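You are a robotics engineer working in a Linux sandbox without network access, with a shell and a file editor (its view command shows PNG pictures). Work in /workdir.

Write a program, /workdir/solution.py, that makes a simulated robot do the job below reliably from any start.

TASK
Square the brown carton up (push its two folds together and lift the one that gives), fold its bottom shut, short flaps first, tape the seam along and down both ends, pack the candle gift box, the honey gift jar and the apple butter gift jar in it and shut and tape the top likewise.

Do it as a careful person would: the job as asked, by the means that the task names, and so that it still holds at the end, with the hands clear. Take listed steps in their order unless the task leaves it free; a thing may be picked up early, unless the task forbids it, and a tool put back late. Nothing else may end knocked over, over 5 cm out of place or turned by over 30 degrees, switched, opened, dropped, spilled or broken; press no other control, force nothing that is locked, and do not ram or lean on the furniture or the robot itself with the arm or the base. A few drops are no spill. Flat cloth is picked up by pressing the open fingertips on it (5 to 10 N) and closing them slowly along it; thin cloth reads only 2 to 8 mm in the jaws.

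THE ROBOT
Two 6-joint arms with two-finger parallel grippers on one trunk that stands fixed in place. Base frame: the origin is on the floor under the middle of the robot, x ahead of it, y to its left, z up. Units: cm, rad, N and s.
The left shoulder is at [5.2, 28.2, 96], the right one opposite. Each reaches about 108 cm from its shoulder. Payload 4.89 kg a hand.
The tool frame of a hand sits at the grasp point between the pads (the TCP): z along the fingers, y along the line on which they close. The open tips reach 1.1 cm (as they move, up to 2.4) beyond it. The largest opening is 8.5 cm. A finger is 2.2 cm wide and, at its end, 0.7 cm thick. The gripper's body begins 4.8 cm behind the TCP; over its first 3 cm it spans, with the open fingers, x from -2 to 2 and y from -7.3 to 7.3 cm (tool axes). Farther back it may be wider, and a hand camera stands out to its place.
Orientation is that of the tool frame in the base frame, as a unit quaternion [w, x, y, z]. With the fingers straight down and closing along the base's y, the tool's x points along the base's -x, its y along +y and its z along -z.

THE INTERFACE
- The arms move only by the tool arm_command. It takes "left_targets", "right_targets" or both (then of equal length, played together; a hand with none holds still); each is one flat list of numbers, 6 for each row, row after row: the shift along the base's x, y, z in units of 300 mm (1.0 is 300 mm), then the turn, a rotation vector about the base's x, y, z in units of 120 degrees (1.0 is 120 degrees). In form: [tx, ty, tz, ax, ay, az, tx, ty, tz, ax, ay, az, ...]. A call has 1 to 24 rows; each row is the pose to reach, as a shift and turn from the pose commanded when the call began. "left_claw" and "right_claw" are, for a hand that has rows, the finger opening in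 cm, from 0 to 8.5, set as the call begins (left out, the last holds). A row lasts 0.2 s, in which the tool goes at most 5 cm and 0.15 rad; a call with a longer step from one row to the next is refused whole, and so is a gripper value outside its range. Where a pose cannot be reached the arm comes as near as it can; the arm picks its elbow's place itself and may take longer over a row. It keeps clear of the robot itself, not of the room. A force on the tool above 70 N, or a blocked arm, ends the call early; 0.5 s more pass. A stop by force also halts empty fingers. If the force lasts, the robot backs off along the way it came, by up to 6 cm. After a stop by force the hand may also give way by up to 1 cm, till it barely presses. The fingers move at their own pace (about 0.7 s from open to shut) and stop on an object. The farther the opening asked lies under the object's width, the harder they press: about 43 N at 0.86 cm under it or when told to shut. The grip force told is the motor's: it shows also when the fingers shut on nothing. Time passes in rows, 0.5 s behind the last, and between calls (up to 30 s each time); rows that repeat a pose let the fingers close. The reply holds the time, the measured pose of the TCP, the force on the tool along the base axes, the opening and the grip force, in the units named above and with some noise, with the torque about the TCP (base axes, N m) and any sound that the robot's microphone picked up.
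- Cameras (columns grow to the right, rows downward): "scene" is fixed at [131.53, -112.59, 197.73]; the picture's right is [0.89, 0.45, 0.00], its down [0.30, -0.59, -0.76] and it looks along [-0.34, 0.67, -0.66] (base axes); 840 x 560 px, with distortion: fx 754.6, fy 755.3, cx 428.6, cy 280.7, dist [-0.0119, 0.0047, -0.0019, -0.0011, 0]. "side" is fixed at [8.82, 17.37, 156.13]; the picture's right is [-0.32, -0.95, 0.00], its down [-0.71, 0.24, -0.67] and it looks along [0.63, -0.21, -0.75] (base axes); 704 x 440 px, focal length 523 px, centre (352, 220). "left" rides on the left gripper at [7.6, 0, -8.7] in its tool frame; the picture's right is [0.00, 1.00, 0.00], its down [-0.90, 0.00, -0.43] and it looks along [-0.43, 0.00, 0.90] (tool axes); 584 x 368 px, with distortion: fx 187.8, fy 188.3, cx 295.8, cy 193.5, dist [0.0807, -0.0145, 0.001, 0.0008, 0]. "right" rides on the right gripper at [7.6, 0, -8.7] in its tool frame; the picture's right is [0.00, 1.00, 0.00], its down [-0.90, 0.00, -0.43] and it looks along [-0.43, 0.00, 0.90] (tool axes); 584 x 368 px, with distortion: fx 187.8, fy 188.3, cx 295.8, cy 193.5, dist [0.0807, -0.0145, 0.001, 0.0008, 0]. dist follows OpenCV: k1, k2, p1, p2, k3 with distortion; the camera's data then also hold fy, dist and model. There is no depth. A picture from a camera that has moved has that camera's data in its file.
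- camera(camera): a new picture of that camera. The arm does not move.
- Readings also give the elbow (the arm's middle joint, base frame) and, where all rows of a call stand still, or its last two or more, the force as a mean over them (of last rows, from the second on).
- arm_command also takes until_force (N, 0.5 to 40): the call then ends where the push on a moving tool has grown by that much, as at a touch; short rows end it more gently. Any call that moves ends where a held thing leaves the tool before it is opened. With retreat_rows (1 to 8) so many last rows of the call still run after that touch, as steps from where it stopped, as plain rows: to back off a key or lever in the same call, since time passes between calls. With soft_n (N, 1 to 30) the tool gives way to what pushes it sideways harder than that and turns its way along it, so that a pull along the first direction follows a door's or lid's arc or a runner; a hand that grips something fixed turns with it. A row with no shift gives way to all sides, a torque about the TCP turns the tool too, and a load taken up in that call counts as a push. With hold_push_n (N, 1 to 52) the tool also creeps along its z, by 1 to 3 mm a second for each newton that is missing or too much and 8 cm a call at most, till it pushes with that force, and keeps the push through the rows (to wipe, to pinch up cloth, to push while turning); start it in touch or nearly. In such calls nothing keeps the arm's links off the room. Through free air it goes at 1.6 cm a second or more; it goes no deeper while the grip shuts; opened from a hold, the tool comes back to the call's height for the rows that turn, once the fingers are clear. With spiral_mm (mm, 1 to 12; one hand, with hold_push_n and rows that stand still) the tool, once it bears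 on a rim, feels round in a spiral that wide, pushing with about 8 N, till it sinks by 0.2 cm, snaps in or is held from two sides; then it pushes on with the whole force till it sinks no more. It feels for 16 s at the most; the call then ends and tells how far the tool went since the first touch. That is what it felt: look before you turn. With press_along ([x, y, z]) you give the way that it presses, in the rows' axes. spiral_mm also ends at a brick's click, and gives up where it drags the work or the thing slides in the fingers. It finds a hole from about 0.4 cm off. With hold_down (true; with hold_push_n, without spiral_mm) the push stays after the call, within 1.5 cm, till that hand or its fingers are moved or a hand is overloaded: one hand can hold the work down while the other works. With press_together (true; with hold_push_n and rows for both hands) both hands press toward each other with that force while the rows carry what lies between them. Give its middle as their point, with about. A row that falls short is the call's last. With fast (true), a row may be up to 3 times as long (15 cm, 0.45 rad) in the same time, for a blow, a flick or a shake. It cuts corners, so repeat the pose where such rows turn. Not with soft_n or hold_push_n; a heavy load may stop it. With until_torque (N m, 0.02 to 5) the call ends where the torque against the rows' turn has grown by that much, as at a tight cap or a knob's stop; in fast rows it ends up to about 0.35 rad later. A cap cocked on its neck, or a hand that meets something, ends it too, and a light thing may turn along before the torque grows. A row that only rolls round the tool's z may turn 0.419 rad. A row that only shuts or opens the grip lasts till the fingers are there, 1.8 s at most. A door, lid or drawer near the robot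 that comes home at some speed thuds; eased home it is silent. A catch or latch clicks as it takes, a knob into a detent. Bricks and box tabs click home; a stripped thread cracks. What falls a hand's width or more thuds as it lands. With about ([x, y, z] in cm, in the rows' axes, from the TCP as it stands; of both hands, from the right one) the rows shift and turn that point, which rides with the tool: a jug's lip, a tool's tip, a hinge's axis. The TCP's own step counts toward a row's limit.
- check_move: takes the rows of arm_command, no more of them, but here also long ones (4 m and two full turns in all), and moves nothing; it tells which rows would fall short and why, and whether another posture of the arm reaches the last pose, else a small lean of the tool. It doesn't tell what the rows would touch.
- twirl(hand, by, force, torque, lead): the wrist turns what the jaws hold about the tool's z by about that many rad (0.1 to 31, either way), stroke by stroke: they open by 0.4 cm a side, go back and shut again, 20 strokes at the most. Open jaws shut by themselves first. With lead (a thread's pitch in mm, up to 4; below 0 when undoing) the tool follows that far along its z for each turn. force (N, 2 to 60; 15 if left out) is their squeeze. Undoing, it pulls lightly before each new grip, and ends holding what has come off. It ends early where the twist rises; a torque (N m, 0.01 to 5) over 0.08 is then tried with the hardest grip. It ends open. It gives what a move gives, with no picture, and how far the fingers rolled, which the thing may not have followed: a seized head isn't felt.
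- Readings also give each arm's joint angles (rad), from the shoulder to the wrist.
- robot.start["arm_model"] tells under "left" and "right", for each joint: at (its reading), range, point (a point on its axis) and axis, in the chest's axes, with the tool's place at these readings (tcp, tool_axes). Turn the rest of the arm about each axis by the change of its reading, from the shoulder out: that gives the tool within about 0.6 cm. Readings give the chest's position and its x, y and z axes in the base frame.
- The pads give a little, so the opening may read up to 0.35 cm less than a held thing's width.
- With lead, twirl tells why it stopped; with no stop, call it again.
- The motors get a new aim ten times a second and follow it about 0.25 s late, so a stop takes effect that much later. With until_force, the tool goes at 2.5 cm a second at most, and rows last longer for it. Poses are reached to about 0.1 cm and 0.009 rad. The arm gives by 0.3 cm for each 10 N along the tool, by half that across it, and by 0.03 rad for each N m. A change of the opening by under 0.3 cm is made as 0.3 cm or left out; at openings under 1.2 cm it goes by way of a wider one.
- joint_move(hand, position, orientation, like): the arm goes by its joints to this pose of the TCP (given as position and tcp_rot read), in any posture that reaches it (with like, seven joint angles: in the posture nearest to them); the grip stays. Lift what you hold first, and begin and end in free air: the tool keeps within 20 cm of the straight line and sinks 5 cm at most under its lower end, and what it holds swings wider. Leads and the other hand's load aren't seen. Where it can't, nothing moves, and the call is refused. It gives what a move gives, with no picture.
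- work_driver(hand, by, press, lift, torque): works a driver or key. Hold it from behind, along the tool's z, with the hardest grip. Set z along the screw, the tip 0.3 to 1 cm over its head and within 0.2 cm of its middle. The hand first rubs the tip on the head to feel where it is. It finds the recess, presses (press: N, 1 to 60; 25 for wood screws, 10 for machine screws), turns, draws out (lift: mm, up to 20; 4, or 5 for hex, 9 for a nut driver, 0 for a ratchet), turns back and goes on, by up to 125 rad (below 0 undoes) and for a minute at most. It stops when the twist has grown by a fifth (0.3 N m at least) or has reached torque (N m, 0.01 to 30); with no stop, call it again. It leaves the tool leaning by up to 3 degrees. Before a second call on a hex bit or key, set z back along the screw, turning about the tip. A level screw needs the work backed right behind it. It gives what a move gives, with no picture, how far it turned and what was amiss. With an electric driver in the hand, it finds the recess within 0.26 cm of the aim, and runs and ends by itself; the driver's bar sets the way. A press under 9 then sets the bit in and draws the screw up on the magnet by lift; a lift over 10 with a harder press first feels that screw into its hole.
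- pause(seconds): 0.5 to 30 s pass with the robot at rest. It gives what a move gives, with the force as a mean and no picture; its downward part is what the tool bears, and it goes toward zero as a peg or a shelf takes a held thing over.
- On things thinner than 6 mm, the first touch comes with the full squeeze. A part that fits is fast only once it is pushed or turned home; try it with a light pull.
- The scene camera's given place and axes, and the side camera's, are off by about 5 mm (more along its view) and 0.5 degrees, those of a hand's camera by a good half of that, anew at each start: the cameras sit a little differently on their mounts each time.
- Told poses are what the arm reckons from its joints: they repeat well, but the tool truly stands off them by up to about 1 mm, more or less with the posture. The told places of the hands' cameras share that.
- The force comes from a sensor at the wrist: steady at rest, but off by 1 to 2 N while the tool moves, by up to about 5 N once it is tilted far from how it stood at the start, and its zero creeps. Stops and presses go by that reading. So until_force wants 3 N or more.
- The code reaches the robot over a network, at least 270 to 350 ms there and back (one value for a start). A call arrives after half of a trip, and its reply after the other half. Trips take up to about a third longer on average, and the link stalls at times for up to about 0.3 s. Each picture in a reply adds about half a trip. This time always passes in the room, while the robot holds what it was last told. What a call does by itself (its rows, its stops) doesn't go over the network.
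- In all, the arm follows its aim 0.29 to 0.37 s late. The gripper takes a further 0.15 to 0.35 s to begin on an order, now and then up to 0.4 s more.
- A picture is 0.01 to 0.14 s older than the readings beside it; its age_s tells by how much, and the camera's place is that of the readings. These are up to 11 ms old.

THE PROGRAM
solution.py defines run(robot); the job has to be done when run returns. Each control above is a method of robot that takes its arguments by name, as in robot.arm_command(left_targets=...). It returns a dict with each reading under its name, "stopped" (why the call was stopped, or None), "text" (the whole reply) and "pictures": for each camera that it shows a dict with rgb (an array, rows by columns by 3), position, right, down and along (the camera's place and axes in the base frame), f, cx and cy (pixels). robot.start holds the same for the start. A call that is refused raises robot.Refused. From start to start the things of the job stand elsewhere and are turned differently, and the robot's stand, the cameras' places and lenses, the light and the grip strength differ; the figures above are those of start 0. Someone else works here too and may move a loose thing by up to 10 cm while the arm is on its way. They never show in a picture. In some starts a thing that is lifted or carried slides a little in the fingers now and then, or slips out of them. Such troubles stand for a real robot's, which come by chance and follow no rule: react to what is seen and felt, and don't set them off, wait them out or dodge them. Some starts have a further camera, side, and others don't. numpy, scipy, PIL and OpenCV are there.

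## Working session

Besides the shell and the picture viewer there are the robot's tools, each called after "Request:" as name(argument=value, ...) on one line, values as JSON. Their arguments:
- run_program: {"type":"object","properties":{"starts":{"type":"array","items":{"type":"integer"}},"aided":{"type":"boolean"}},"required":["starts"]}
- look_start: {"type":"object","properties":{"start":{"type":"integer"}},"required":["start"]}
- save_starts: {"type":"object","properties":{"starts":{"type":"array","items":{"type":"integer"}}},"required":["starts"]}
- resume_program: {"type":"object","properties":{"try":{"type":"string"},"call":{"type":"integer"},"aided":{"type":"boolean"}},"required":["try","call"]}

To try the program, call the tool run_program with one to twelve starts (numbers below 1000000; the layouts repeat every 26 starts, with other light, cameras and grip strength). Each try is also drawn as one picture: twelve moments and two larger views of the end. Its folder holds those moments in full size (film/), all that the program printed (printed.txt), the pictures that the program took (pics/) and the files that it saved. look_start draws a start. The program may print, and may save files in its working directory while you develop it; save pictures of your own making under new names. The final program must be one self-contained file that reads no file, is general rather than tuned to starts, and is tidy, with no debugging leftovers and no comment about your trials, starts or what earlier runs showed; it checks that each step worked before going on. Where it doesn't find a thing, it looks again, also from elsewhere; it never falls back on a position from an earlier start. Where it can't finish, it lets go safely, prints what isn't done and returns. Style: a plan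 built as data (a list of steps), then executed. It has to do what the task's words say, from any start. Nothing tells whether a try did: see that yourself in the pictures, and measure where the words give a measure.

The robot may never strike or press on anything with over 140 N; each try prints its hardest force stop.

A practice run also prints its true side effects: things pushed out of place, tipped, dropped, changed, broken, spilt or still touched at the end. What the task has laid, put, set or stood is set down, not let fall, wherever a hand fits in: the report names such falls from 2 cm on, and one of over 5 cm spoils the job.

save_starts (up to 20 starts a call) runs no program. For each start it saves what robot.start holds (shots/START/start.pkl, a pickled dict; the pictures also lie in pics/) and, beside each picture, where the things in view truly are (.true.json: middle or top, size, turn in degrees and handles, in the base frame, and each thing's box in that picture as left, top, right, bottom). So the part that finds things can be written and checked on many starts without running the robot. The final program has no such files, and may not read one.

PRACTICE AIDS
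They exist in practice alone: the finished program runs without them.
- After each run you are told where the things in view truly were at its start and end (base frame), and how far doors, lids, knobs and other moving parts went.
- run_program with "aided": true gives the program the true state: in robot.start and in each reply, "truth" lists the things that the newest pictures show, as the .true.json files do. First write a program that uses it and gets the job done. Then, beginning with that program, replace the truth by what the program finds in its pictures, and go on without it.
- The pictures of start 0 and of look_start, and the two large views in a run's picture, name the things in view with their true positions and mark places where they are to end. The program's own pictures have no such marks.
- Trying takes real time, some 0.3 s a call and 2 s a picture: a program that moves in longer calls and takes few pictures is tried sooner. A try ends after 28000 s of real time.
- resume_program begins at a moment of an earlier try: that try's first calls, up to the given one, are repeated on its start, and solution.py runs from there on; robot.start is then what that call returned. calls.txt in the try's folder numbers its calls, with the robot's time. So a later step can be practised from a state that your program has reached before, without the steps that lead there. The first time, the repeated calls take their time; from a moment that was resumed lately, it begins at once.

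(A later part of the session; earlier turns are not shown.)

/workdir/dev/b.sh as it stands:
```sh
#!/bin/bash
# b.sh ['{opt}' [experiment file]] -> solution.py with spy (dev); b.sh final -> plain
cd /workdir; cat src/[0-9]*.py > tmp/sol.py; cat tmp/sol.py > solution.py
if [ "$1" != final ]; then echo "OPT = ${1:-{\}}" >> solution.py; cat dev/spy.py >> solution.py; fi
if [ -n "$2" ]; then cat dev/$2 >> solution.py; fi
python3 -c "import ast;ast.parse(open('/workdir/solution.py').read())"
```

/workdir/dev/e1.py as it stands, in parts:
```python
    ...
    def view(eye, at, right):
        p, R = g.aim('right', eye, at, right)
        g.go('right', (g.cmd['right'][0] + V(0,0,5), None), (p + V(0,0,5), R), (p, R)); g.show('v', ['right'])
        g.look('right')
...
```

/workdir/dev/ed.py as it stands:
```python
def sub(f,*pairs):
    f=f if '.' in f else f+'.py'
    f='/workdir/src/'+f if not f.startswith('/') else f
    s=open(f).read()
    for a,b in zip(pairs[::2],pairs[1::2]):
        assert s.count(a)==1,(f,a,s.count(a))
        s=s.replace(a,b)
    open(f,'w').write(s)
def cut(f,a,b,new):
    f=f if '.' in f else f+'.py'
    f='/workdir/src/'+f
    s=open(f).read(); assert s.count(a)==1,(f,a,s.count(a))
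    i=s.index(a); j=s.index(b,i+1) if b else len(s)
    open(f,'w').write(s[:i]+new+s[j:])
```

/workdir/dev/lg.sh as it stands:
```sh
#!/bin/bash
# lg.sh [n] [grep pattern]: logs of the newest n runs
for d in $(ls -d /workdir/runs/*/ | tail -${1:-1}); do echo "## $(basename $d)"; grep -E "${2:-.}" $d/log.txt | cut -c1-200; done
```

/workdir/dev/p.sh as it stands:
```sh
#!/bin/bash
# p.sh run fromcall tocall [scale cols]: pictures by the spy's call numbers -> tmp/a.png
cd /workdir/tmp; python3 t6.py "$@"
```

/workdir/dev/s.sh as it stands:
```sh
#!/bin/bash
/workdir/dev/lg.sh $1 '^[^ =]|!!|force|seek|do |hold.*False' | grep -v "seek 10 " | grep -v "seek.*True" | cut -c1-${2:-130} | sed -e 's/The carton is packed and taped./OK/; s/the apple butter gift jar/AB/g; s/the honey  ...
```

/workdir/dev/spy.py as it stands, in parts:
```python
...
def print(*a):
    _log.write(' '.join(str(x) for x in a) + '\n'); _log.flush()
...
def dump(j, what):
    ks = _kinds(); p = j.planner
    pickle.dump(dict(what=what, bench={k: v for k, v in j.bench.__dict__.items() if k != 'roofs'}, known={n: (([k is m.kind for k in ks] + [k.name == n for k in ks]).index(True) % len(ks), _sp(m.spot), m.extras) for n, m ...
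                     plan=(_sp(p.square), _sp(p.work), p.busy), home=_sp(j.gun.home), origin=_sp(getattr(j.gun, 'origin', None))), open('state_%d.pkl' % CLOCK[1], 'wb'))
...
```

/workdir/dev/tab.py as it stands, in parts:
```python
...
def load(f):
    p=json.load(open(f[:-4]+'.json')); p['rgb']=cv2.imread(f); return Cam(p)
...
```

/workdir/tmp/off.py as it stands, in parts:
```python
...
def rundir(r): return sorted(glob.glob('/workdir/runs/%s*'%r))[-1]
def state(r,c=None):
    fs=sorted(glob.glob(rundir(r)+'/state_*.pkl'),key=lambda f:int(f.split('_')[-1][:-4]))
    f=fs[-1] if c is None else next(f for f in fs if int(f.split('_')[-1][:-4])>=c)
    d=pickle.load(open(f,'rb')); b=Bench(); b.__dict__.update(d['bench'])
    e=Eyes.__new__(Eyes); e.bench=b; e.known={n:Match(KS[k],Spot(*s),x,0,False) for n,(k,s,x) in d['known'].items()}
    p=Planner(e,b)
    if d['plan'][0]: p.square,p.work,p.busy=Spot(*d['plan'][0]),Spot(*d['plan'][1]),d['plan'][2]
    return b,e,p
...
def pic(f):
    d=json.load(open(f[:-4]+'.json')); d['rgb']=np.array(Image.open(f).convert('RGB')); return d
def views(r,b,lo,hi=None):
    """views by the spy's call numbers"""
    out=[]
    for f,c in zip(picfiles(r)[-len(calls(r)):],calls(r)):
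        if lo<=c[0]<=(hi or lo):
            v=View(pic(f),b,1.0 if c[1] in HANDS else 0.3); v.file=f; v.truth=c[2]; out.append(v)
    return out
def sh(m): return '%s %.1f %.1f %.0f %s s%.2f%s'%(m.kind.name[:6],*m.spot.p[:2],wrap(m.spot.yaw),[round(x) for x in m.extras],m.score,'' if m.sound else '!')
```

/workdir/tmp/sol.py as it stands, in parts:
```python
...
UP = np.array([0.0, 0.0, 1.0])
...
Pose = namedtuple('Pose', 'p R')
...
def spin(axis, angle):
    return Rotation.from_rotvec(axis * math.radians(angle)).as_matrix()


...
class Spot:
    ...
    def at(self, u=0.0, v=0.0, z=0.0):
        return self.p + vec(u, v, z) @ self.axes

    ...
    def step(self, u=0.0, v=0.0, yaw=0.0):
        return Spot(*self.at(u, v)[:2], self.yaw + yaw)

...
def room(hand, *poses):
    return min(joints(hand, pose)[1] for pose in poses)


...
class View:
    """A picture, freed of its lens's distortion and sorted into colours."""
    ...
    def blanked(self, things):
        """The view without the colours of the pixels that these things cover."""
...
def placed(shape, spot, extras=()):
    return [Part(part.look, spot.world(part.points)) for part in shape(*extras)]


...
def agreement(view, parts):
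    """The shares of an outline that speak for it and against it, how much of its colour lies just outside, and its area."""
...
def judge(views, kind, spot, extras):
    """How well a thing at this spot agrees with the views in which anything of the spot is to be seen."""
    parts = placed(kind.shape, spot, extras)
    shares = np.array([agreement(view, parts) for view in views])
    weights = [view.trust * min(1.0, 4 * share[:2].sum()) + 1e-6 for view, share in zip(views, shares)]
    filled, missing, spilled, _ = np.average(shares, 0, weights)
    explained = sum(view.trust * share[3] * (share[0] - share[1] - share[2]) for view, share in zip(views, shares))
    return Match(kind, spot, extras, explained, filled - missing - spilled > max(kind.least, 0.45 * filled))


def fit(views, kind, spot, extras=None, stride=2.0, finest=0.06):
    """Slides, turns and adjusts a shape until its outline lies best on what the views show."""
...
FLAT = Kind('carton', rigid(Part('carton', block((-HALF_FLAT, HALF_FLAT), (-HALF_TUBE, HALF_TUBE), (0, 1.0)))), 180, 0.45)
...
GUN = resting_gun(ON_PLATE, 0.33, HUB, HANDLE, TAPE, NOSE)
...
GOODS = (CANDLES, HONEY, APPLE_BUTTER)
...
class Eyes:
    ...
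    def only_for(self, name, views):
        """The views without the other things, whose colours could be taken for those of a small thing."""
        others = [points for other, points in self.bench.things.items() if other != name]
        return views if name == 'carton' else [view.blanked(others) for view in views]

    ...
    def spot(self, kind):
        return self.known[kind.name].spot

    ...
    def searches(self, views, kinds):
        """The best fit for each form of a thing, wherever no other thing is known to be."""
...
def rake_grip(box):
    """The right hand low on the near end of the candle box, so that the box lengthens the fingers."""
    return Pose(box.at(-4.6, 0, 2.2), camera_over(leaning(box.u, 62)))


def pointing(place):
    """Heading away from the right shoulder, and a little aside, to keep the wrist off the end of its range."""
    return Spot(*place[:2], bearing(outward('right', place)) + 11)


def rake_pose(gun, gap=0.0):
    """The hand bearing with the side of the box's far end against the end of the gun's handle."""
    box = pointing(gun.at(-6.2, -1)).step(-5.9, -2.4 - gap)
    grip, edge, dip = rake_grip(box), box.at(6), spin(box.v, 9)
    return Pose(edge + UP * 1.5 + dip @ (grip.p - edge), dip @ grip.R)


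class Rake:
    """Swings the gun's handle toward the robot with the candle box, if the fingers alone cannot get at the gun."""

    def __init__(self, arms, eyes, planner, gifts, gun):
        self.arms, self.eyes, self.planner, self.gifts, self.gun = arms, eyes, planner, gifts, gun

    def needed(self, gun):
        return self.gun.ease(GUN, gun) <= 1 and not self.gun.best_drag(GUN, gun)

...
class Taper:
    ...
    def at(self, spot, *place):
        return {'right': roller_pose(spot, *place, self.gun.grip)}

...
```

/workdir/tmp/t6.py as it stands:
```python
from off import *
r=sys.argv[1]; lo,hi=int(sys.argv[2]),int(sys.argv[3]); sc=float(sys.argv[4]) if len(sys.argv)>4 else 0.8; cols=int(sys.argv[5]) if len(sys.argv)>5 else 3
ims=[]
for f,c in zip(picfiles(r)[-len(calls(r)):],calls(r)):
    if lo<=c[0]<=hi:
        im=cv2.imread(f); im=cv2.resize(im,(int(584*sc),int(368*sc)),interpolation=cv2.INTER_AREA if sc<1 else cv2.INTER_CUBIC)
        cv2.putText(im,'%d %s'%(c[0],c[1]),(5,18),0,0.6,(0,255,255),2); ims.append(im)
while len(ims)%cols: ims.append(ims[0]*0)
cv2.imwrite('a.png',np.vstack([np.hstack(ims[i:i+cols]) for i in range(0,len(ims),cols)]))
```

```bash
cd /workdir; dev/lg.sh 1 | sed -n '18,40p' | cut -c1-130; grep -n "swing\|fetch" $(ls -d runs/*/ | tail -1)forces.txt | sed -e 's/  */ /g' -e 's/l \[.*g[0-9]* r/r/' | cut -c1-140 | head -14
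```

```text
== bring the tape gun within reach call 62 t 125
   see 66 gun 122.1 -41.3 78  s247.43 err -0.2 -0.0 2 tilt 0
   see 70 candle 80.0 24.1 0  s57.93 err 0.4 -0.1 0 tilt 0
   see 86 candle 66.1 6.3 40  s51.20 err 0.2 -0.2 0 tilt 0
   see 110 gun 120.4 -37.2 69  s258.49 err -0.3 0.0 1 tilt 0
   see 114 gun 120.3 -37.2 69  s259.05 err -0.3 0.0 1 tilt 0
bring the tape gun within reach: the tape gun has not come within reach
   see 119 gun 120.4 -37.2 69  s258.12 err -0.3 0.0 1 tilt 0
   see 126 candle 66.3 6.4 39  s108.34 err 0.1 0.0 1 tilt 0
   seek 126 candle gift box True
   see 133 candle 66.0 6.4 40  s168.92 err 0.3 -0.2 0 tilt 0
   seek 133 candle gift box True
   see 136 candle 66.0 6.2 39  s59.47 err 0.5 -0.0 1 tilt 0
   see 152 candle 66.1 6.3 40  s51.61 err 0.2 -0.2 0 tilt 0
   see 174 gun 113.2 -26.8 28  s334.24 err -0.5 0.0 0 tilt 0
   see 181 candle 66.2 6.4 39  s111.36 err 0.1 0.0 0 tilt 0
   seek 181 candle gift box True
   see 188 candle 65.9 6.4 39  s170.06 err 0.3 -0.2 -0 tilt 0
   seek 188 candle gift box True
   see 191 candle 65.9 6.1 39  s58.94 err 0.5 -0.0 0 tilt 0
   see 204 candle 80.1 24.1 0  s57.98 err 0.4 -0.0 -0 tilt 0
== square the carton call 204 t 509
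Not done: square the carton; turn it bottom up; fold the short bottom flaps; fold the long bottom flaps; tape the bottom; lay the 
61:89 201 fetch.take r [-9.8 4.6 10.2] F[-1 3 -1] w4.8 g22 
62:90 207 swing.travel r [-0.2 9.7 21.8] F[-1 3 0] w4.8 g23 
63:91 213 swing.travel r [25.1 15.1 21.6] F[-1 3 -1] w4.8 g23 
64:92 218 swing.travel r [49.5 9.8 21.8] F[-1 3 -1] w4.8 g23 
65:93 224 swing.travel r [64.1 0.5 14.5] F[-1 3 -1] w4.8 g22 
66:94 226 swing.travel r [64. 0.5 12.3] F[-1 3 -1] w4.8 g23 
67:95 230 swing.approach r [63.9 0.5 5.3] F[ 0 2 -1] w4.8 g22 
68:96 236 fetch.swing r [56. 0.9 5.4] F[ 0 2 -1] w4.8 g23 
69:97 241 fetch.swing r [48.1 2.2 5.4] F[ 0 2 -1] w4.8 g22 
70:98 243 fetch.swing r [49.7 1. 5.4] F[-1 3 -1] w4.8 g22 
71:99 245 fetch.swing r [49.7 1. 11.4] F[-1 3 -1] w4.8 g22 
110:155 380 fetch.take r [-9.9 4.6 10.2] F[-1 3 0] w4.8 g20 
111:156 385 swing.travel r [14.3 12.6 12.6] F[-1 3 -1] w4.8 g20 
112:157 391 swing.travel r [43.3 9.6 13. ] F[-1 3 -1] w4.8 g20 
```

```bash
cd /workdir/dev; python3 - <<'E'
from ed import *
cut('8b_gun','def rake_pose(gun, gap=0.0):','class Rake:','''def rake_pose(gun, gap=0.0):
    """The hand with the side of the box against the end of the gun's handle, and as far past it as the arm allows."""
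    for beyond in np.arange(2.5, -0.6, -0.25):
        box = pointing(gun.at(-6.2, -1)).step(beyond - 6, -2.4 - gap)
        grip, edge, dip = rake_grip(box), box.at(6), spin(box.v, 9)
        pose = Pose(edge + UP * 1.5 + dip @ (grip.p - edge), dip @ grip.R)
        if room('right', pose) > 0.2:
            break
    return pose


''')
E
cd /workdir; dev/b.sh
```

```text
(no output)
```

Request:
run_program(starts=[51,77])

```text
start 51: the program ran to its end; ended at 1477 s after 547 calls; force stops 0; side effects: none; picture: runs/075_start51/film.png
truly, at the start (base frame, cm): brown carton middle [82.4, -13.8, 74.2], turned -56.0 degrees; candle gift box middle [82.5, 15.8, 75.6], turned -37.0 degrees; brown carton inside top [78.3, -16.5, 81.8], turned -56.0 degrees; honey gift jar middle [63.2, -3.2, 77.0], turned -34.0 degrees; apple butter gift jar middle [66.0, 6.6, 77.0], turned -51.0 degrees; brown carton back bottom flap middle [83.1, -31.4, 75.1], turned to 0.0 degrees (shut 90.0, open 0.0); brown carton right bottom flap middle [85.4, -34.1, 74.4], turned to -0.0 degrees (shut 90.0, open 0.0); brown carton front bottom flap middle [74.6, -19.0, 74.2], turned to 0.0 degrees (shut 90.0, open 0.0); brown carton left bottom flap middle [73.0, -15.9, 74.8], turned to 0.0 degrees (shut 90.0, open 0.0); brown carton back wall middle [90.8, -26.1, 75.1], turned to 178.0 degrees (shut 90.0, open 0.0)
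truly, at the end (base frame, cm): brown carton middle [71.7, -1.6, 79.7], turned -49.0 degrees; candle gift box middle [69.8, -10.5, 76.3], turned 41.0 degrees; brown carton inside top [65.9, -6.7, 74.8], turned -49.0 degrees; honey gift jar middle [68.2, -3.6, 77.4], turned 26.0 degrees; apple butter gift jar middle [62.7, -8.4, 77.5], turned 169.0 degrees; brown carton back top flap middle [63.2, -9.5, 85.3], turned to 90.2 degrees (shut 90.0, open 0.0); brown carton right top flap middle [70.8, -12.5, 84.9], turned to 90.0 degrees (shut 90.0, open 0.0); brown carton back wall middle [60.4, -12.0, 79.7], turned to 91.7 degrees (shut 90.0, open 0.0); brown carton right wall middle [73.4, -15.3, 79.7], turned to 88.3 degrees (shut 90.0, open 0.0)
truly, parts that move: brown carton back bottom flap turns from 90 (shut) to 0 (open) degrees: 0 at the start, 0 to 90.3 on the way, 90 at the end; brown carton right bottom flap turns from 90 (shut) to 0 (open) degrees: -0 at the start, -0.1 to 148.9 on the way, 89.7 at the end; brown carton front bottom flap turns from 90 (shut) to 0 (open) degrees: 0 at the start, 0 to 90.4 on the way, 90 at the end; brown carton left bottom flap turns from 90 (shut) to 0 (open) degrees: 0 at the start, 0 to 151.9 on the way, 89.7 at the end; brown carton back wall turns from 90 (shut) to 0 (open) degrees: 178 at the start, 46.8 to 178 on the way, 91.7 at the end; brown carton right wall turns from 90 (shut) to 0 (open) degrees: 2 at the start, 2 to 133.2 on the way, 88.3 at the end; brown carton right top flap turns from 90 (shut) to 0 (open) degrees: -0 at the start, -0 to 146.5 on the way, 90 at the end; brown carton back top flap turns from 90 (shut) to 0 (open) degrees: 0 at the start, -80.1 to 90.3 on the way, 90.2 at the end

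start 77: the program ran to its end; ended at 1481 s after 548 calls; force stops 0; side effects: none; picture: runs/075_start77/film.png
truly, at the start (base frame, cm): brown carton middle [82.4, -13.8, 74.2], turned -56.0 degrees; candle gift box middle [82.5, 15.8, 75.6], turned -37.0 degrees; brown carton inside top [78.3, -16.5, 81.8], turned -56.0 degrees; honey gift jar middle [63.2, -3.2, 77.0], turned -34.0 degrees; apple butter gift jar middle [66.0, 6.6, 77.0], turned -51.0 degrees; brown carton left bottom flap middle [73.0, -15.9, 74.8], turned to 0.0 degrees (shut 90.0, open 0.0); brown carton front bottom flap middle [74.6, -19.0, 74.2], turned to 0.0 degrees (shut 90.0, open 0.0); brown carton back bottom flap middle [83.1, -31.4, 75.1], turned to 0.0 degrees (shut 90.0, open 0.0); brown carton right bottom flap middle [85.4, -34.1, 74.4], turned to -0.0 degrees (shut 90.0, open 0.0); brown carton left wall middle [80.4, -10.9, 74.8], turned to 2.0 degrees (shut 90.0, open 0.0); brown carton back wall middle [90.8, -26.1, 75.1], turned to 178.0 degrees (shut 90.0, open 0.0); brown carton right wall middle [92.8, -29.1, 74.4], turned to 2.0 degrees (shut 90.0, open 0.0); brown carton left top flap middle [87.8, -5.8, 74.8], turned to 0.0 degrees (shut 90.0, open 0.0); brown carton front top flap middle [90.1, -8.5, 74.2], turned to 0.0 degrees (shut 90.0, open 0.0)
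truly, at the end (base frame, cm): brown carton middle [71.5, -2.4, 79.7], turned -48.0 degrees; candle gift box middle [69.9, -12.0, 76.3], turned 43.0 degrees; brown carton inside top [65.8, -7.6, 74.8], turned -48.0 degrees; honey gift jar middle [68.2, -4.9, 77.4], turned 28.0 degrees; apple butter gift jar middle [63.0, -9.5, 77.4], turned 112.0 degrees; brown carton back top flap middle [63.1, -10.3, 85.3], turned to 89.7 degrees (shut 90.0, open 0.0); brown carton right top flap middle [70.8, -13.1, 84.8], turned to 91.2 degrees (shut 90.0, open 0.0); brown carton back wall middle [60.2, -12.9, 79.7], turned to 90.6 degrees (shut 90.0, open 0.0); brown carton right wall middle [73.4, -15.9, 79.7], turned to 89.4 degrees (shut 90.0, open 0.0)
truly, parts that move: brown carton left bottom flap turns from 90 (shut) to 0 (open) degrees: 0 at the start, 0 to 148.1 on the way, 89.7 at the end; brown carton front bottom flap turns from 90 (shut) to 0 (open) degrees: 0 at the start, 0 to 90.3 on the way, 90 at the end; brown carton back bottom flap turns from 90 (shut) to 0 (open) degrees: 0 at the start, 0 to 90.3 on the way, 90 at the end; brown carton right bottom flap turns from 90 (shut) to 0 (open) degrees: -0 at the start, -0.1 to 152.2 on the way, 89.7 at the end; brown carton left wall turns from 90 (shut) to 0 (open) degrees: 2 at the start, 2 to 133.9 on the way, 89.4 at the end; brown carton back wall turns from 90 (shut) to 0 (open) degrees: 178 at the start, 46.1 to 178 on the way, 90.6 at the end; brown carton right wall turns from 90 (shut) to 0 (open) degrees: 2 at the start, 2 to 133.9 on the way, 89.4 at the end; brown carton left top flap turns from 90 (shut) to 0 (open) degrees: 0 at the start, 0 to 147.6 on the way, 89.7 at the end
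```

```bash
cd /workdir; dev/s.sh 2; dev/lg.sh 2 "see.*gun" | cut -c1-50
```

```text
075_start51 | bring the tape gun within reach: CA moved | do 233 drag | OK 
075_start77 | seek 12 tape gun False | seek 20 tape gun False | do 230 drag | OK 
## 075_start51
   see 12 gun 121.9 -41.3 79  s535.96 
   see 66 gun 122.2 -41.3 78  s245.55 
   see 78 gun 122.2 -41.3 78  s242.09 
   see 124 gun 116.2 -30.3 46  s299.15 
   see 128 gun 116.2 -30.3 46  s298.62 
   see 232 gun 116.2 -30.3 46  s295.16 
   see 245 gun 104.7 -31.3 25  s300.29 
   see 247 gun 104.3 -31.2 25  s121.80 
   see 459 gun 104.7 -31.1 24  s301.66 
   see 461 gun 104.4 -31.0 24  s122.17 
   see 545 gun 104.8 -30.9 22  s302.01 
## 075_start77
   seek 12 tape gun False
   seek 20 tape gun False
   see 29 gun 122.0 -41.2 78  s940.92 
   seek 29 tape gun True
   see 83 gun 122.2 -41.3 79  s242.06 
   see 126 gun 116.1 -30.5 46  s295.44 
   see 229 gun 116.0 -30.6 46  s293.68 
   see 242 gun 104.4 -31.7 26  s298.54 
   see 244 gun 104.6 -31.6 26  s125.14 
   see 457 gun 104.9 -31.5 25  s301.52 
   see 459 gun 105.1 -31.4 25  s124.92 
   see 546 gun 105.5 -31.3 24  s302.47 
```

```bash
cd /workdir/tmp; cat > t38.py <<'E'
from off import *
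r='075_start77'
b,e,p=state(r,29)
st=[View(pic(f),b,1.0 if 'left' in f or 'right' in f else 0.3) for f in sorted(glob.glob(rundir(r)+'/pics/000_*.png'))]
for hi in (12,20,29):
    vs=e.only_for(GUN.name,views(r,b,1,hi))
    m=e.searches(vs,[GUN])[0]; print(hi,sh(m))
    m=fit(vs,GUN,e.spot(GUN)); print(sh(m))
    if hi==12:
      for v in vs: print(os.path.basename(v.file),v.eye.round(),agreement(v,placed(GUN.shape,m.spot)).round(2))
E
python3 t38.py; cd ..; dev/p.sh 075_start77 1 12 0.55 3
```

```text
12 tape g 121.9 -41.1 78 [] s402.47!
tape g 122.0 -41.0 78 [] s401.02!
001_left.png [ 51.  18. 111.] [1.5000e-01 3.0000e-02 0.0000e+00 2.3463e+02]
002_right.png [ 58. -27. 113.] [2.6000e-01 4.0000e-02 3.0000e-02 2.1193e+02]
003_scene.png [ 81. -83. 135.] [6.5000e-01 7.0000e-02 0.0000e+00 1.2757e+02]
004_side.png [-25. -10. 153.] [4.900e-01 8.000e-02 2.000e-02 1.794e+02]
006_left.png [ 66.  16. 120.] [3.0000e-02 3.0000e-02 0.0000e+00 2.2003e+02]
007_right.png [ 81. -34. 116.] [6.7000e-01 5.0000e-02 3.0000e-02 1.9487e+02]
010_left.png [ 50.  32. 120.] [2.2000e-01 2.0000e-02 0.0000e+00 2.4856e+02]
011_right.png [ 73. -13. 117.] [6.0000e-01 6.0000e-02 2.0000e-02 2.1453e+02]
013_scene.png [ 81. -83. 135.] [6.5000e-01 7.0000e-02 0.0000e+00 1.2757e+02]
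014_side.png [-25. -10. 153.] [2.000e-02 2.300e-01 0.000e+00 1.794e+02]
20 tape g 122.0 -41.1 78 [] s622.91!
tape g 122.0 -41.2 78 [] s623.86!
29 tape g 122.0 -41.1 78 [] s939.51
tape g 122.0 -41.2 78 [] s940.92
```

View /workdir/tmp/a.png

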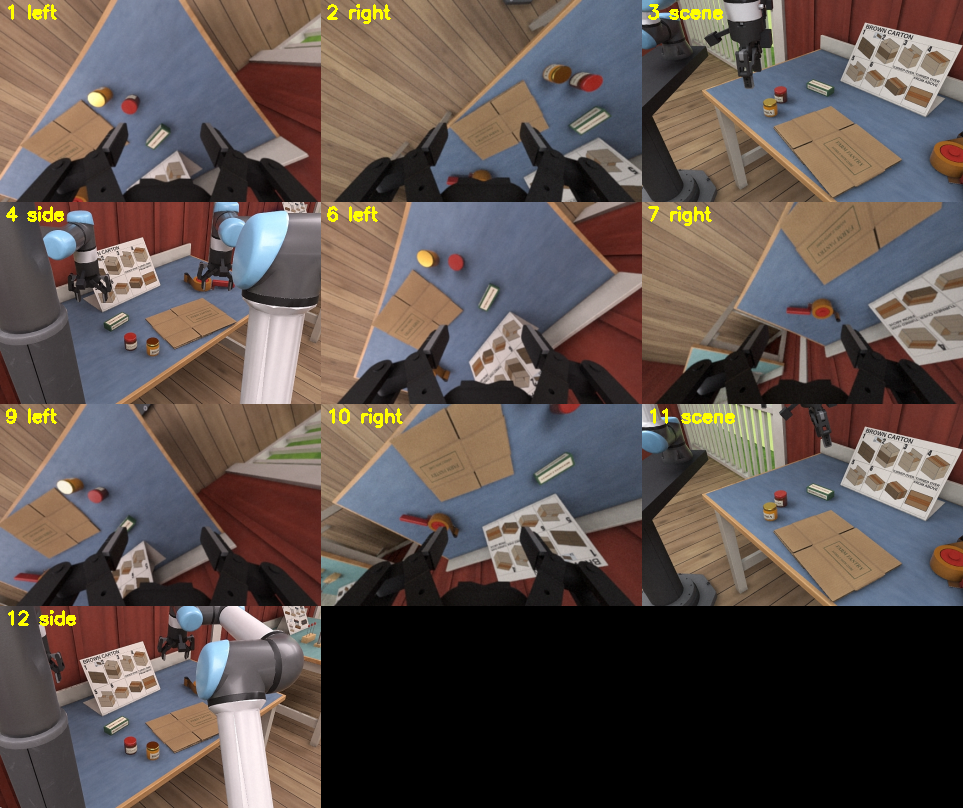

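```bash
cd /workdir/tmp; cat > t39.py <<'E'
from off import *
import sol
def shares(vs,m):
    return np.array([agreement(v,placed(m.kind.shape,m.spot,m.extras)) for v in vs])
def margin(vs,m,sh_,mode):
    seen=sh_[:,:2].sum(1); tr=np.array([v.trust for v in vs])
    w=tr*(np.minimum(1,4*seen) if mode==0 else np.minimum(1,2*seen)**2)+1e-6
    f,mi,sp,_=np.average(sh_,0,w)
    return f-mi-sp-max(m.kind.least,.45*f)
out={}
runs=[os.path.basename(d) for d in sorted(glob.glob('/workdir/runs/0[67][1235]_start*')) if os.path.basename(d)[:3] in('062','063','071','075')][int(sys.argv[1])::2]
for r in runs:
    try: b,e,p=state(r,1)
    except Exception as x: print(r,x); continue
    allv=views(r,b,1,12)
    for k in (FLAT,GUN,*GOODS):
        vs=e.only_for(k.name,allv)
        m=fit(vs,k,e.spot(k),stride=.5); s=shares(vs,m)
        b.things['x']=b.things[k.name]
        vs2=[v.blanked([b.things['x']]) for v in vs]
        f=e.searches(vs2,[k])[0]; s2=shares(vs2,f); del b.things['x']
        out.setdefault(k.name,[]).append((r,margin(vs,m,s,0),margin(vs,m,s,1),margin(vs2,f,s2,0),margin(vs2,f,s2,1)))
pickle.dump(out,open('t39_%s.pkl'%sys.argv[1],'wb'))
E
(OMP_NUM_THREADS=1 python3 t39.py 0 & OMP_NUM_THREADS=1 python3 t39.py 1; wait); python3 - <<'E'
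import pickle,numpy as np
a=pickle.load(open('/workdir/tmp/t39_0.pkl','rb'));b=pickle.load(open('/workdir/tmp/t39_1.pkl','rb'))
for k in a:
    v=np.array([x[1:] for x in a[k]+b[k]])
    print(k,len(v),'true old',np.sort(v[:,0])[:4].round(2),'new',np.sort(v[:,1])[:4].round(2),'| false old',np.sort(v[:,2])[-3:].round(2),'new',np.sort(v[:,3])[-3:].round(2))
E
```

```text
carton 36 true old [0.22 0.22 0.26 0.26] new [0.22 0.23 0.26 0.26] | false old [-0.46 -0.46 -0.45] new [-0.47 -0.46 -0.45]
tape gun 36 true old [-0.    0.03  0.06  0.08] new [0.06 0.13 0.13 0.15] | false old [-0.31 -0.3  -0.26] new [-0.29 -0.28 -0.27]
candle gift box 36 true old [0.1  0.1  0.1  0.11] new [0.11 0.11 0.11 0.13] | false old [0.03 0.04 0.04] new [0.04 0.04 0.05]
honey gift jar 36 true old [0.21 0.21 0.22 0.22] new [0.22 0.22 0.23 0.24] | false old [-0.14 -0.14 -0.13] new [-0.13 -0.13 -0.13]
apple butter gift jar 36 true old [0.2  0.22 0.25 0.25] new [0.25 0.25 0.26 0.26] | false old [-0.07  0.09  0.09] new [-0.06  0.09  0.1 ]
```

```bash
cd /workdir/dev; python3 - <<'E'
from ed import *
sub('3_sight','weights = [view.trust * min(1.0, 4 * share[:2].sum()) + 1e-6 for','weights = [view.trust * min(1.0, 2 * share[:2].sum()) ** 2 + 1e-6 for',
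'"""How well a thing at this spot agrees with the views in which anything of the spot is to be seen."""','"""How well a thing at this spot agrees with the views; those in which the spot is hidden count little."""')
E
cd /workdir; dev/b.sh "{'noside':True}"; python3 - <<'E'
import pickle,numpy as np
a=pickle.load(open('/workdir/tmp/t39_0.pkl','rb'));b=pickle.load(open('/workdir/tmp/t39_1.pkl','rb'))
for k in ('candle gift box','apple butter gift jar'):
    print([(x[0][4:],round(x[4],2)) for x in a[k]+b[k] if x[4]>0])
E
```

```text
[('start42', np.float64(0.02)), ('start44', np.float64(0.04)), ('start50', np.float64(0.03)), ('start35', np.float64(0.05)), ('start43', np.float64(0.04)), ('start47', np.float64(0.02)), ('start44', np.float64(0.04))]
[('start39', np.float64(0.09)), ('start39', np.float64(0.1))]
```

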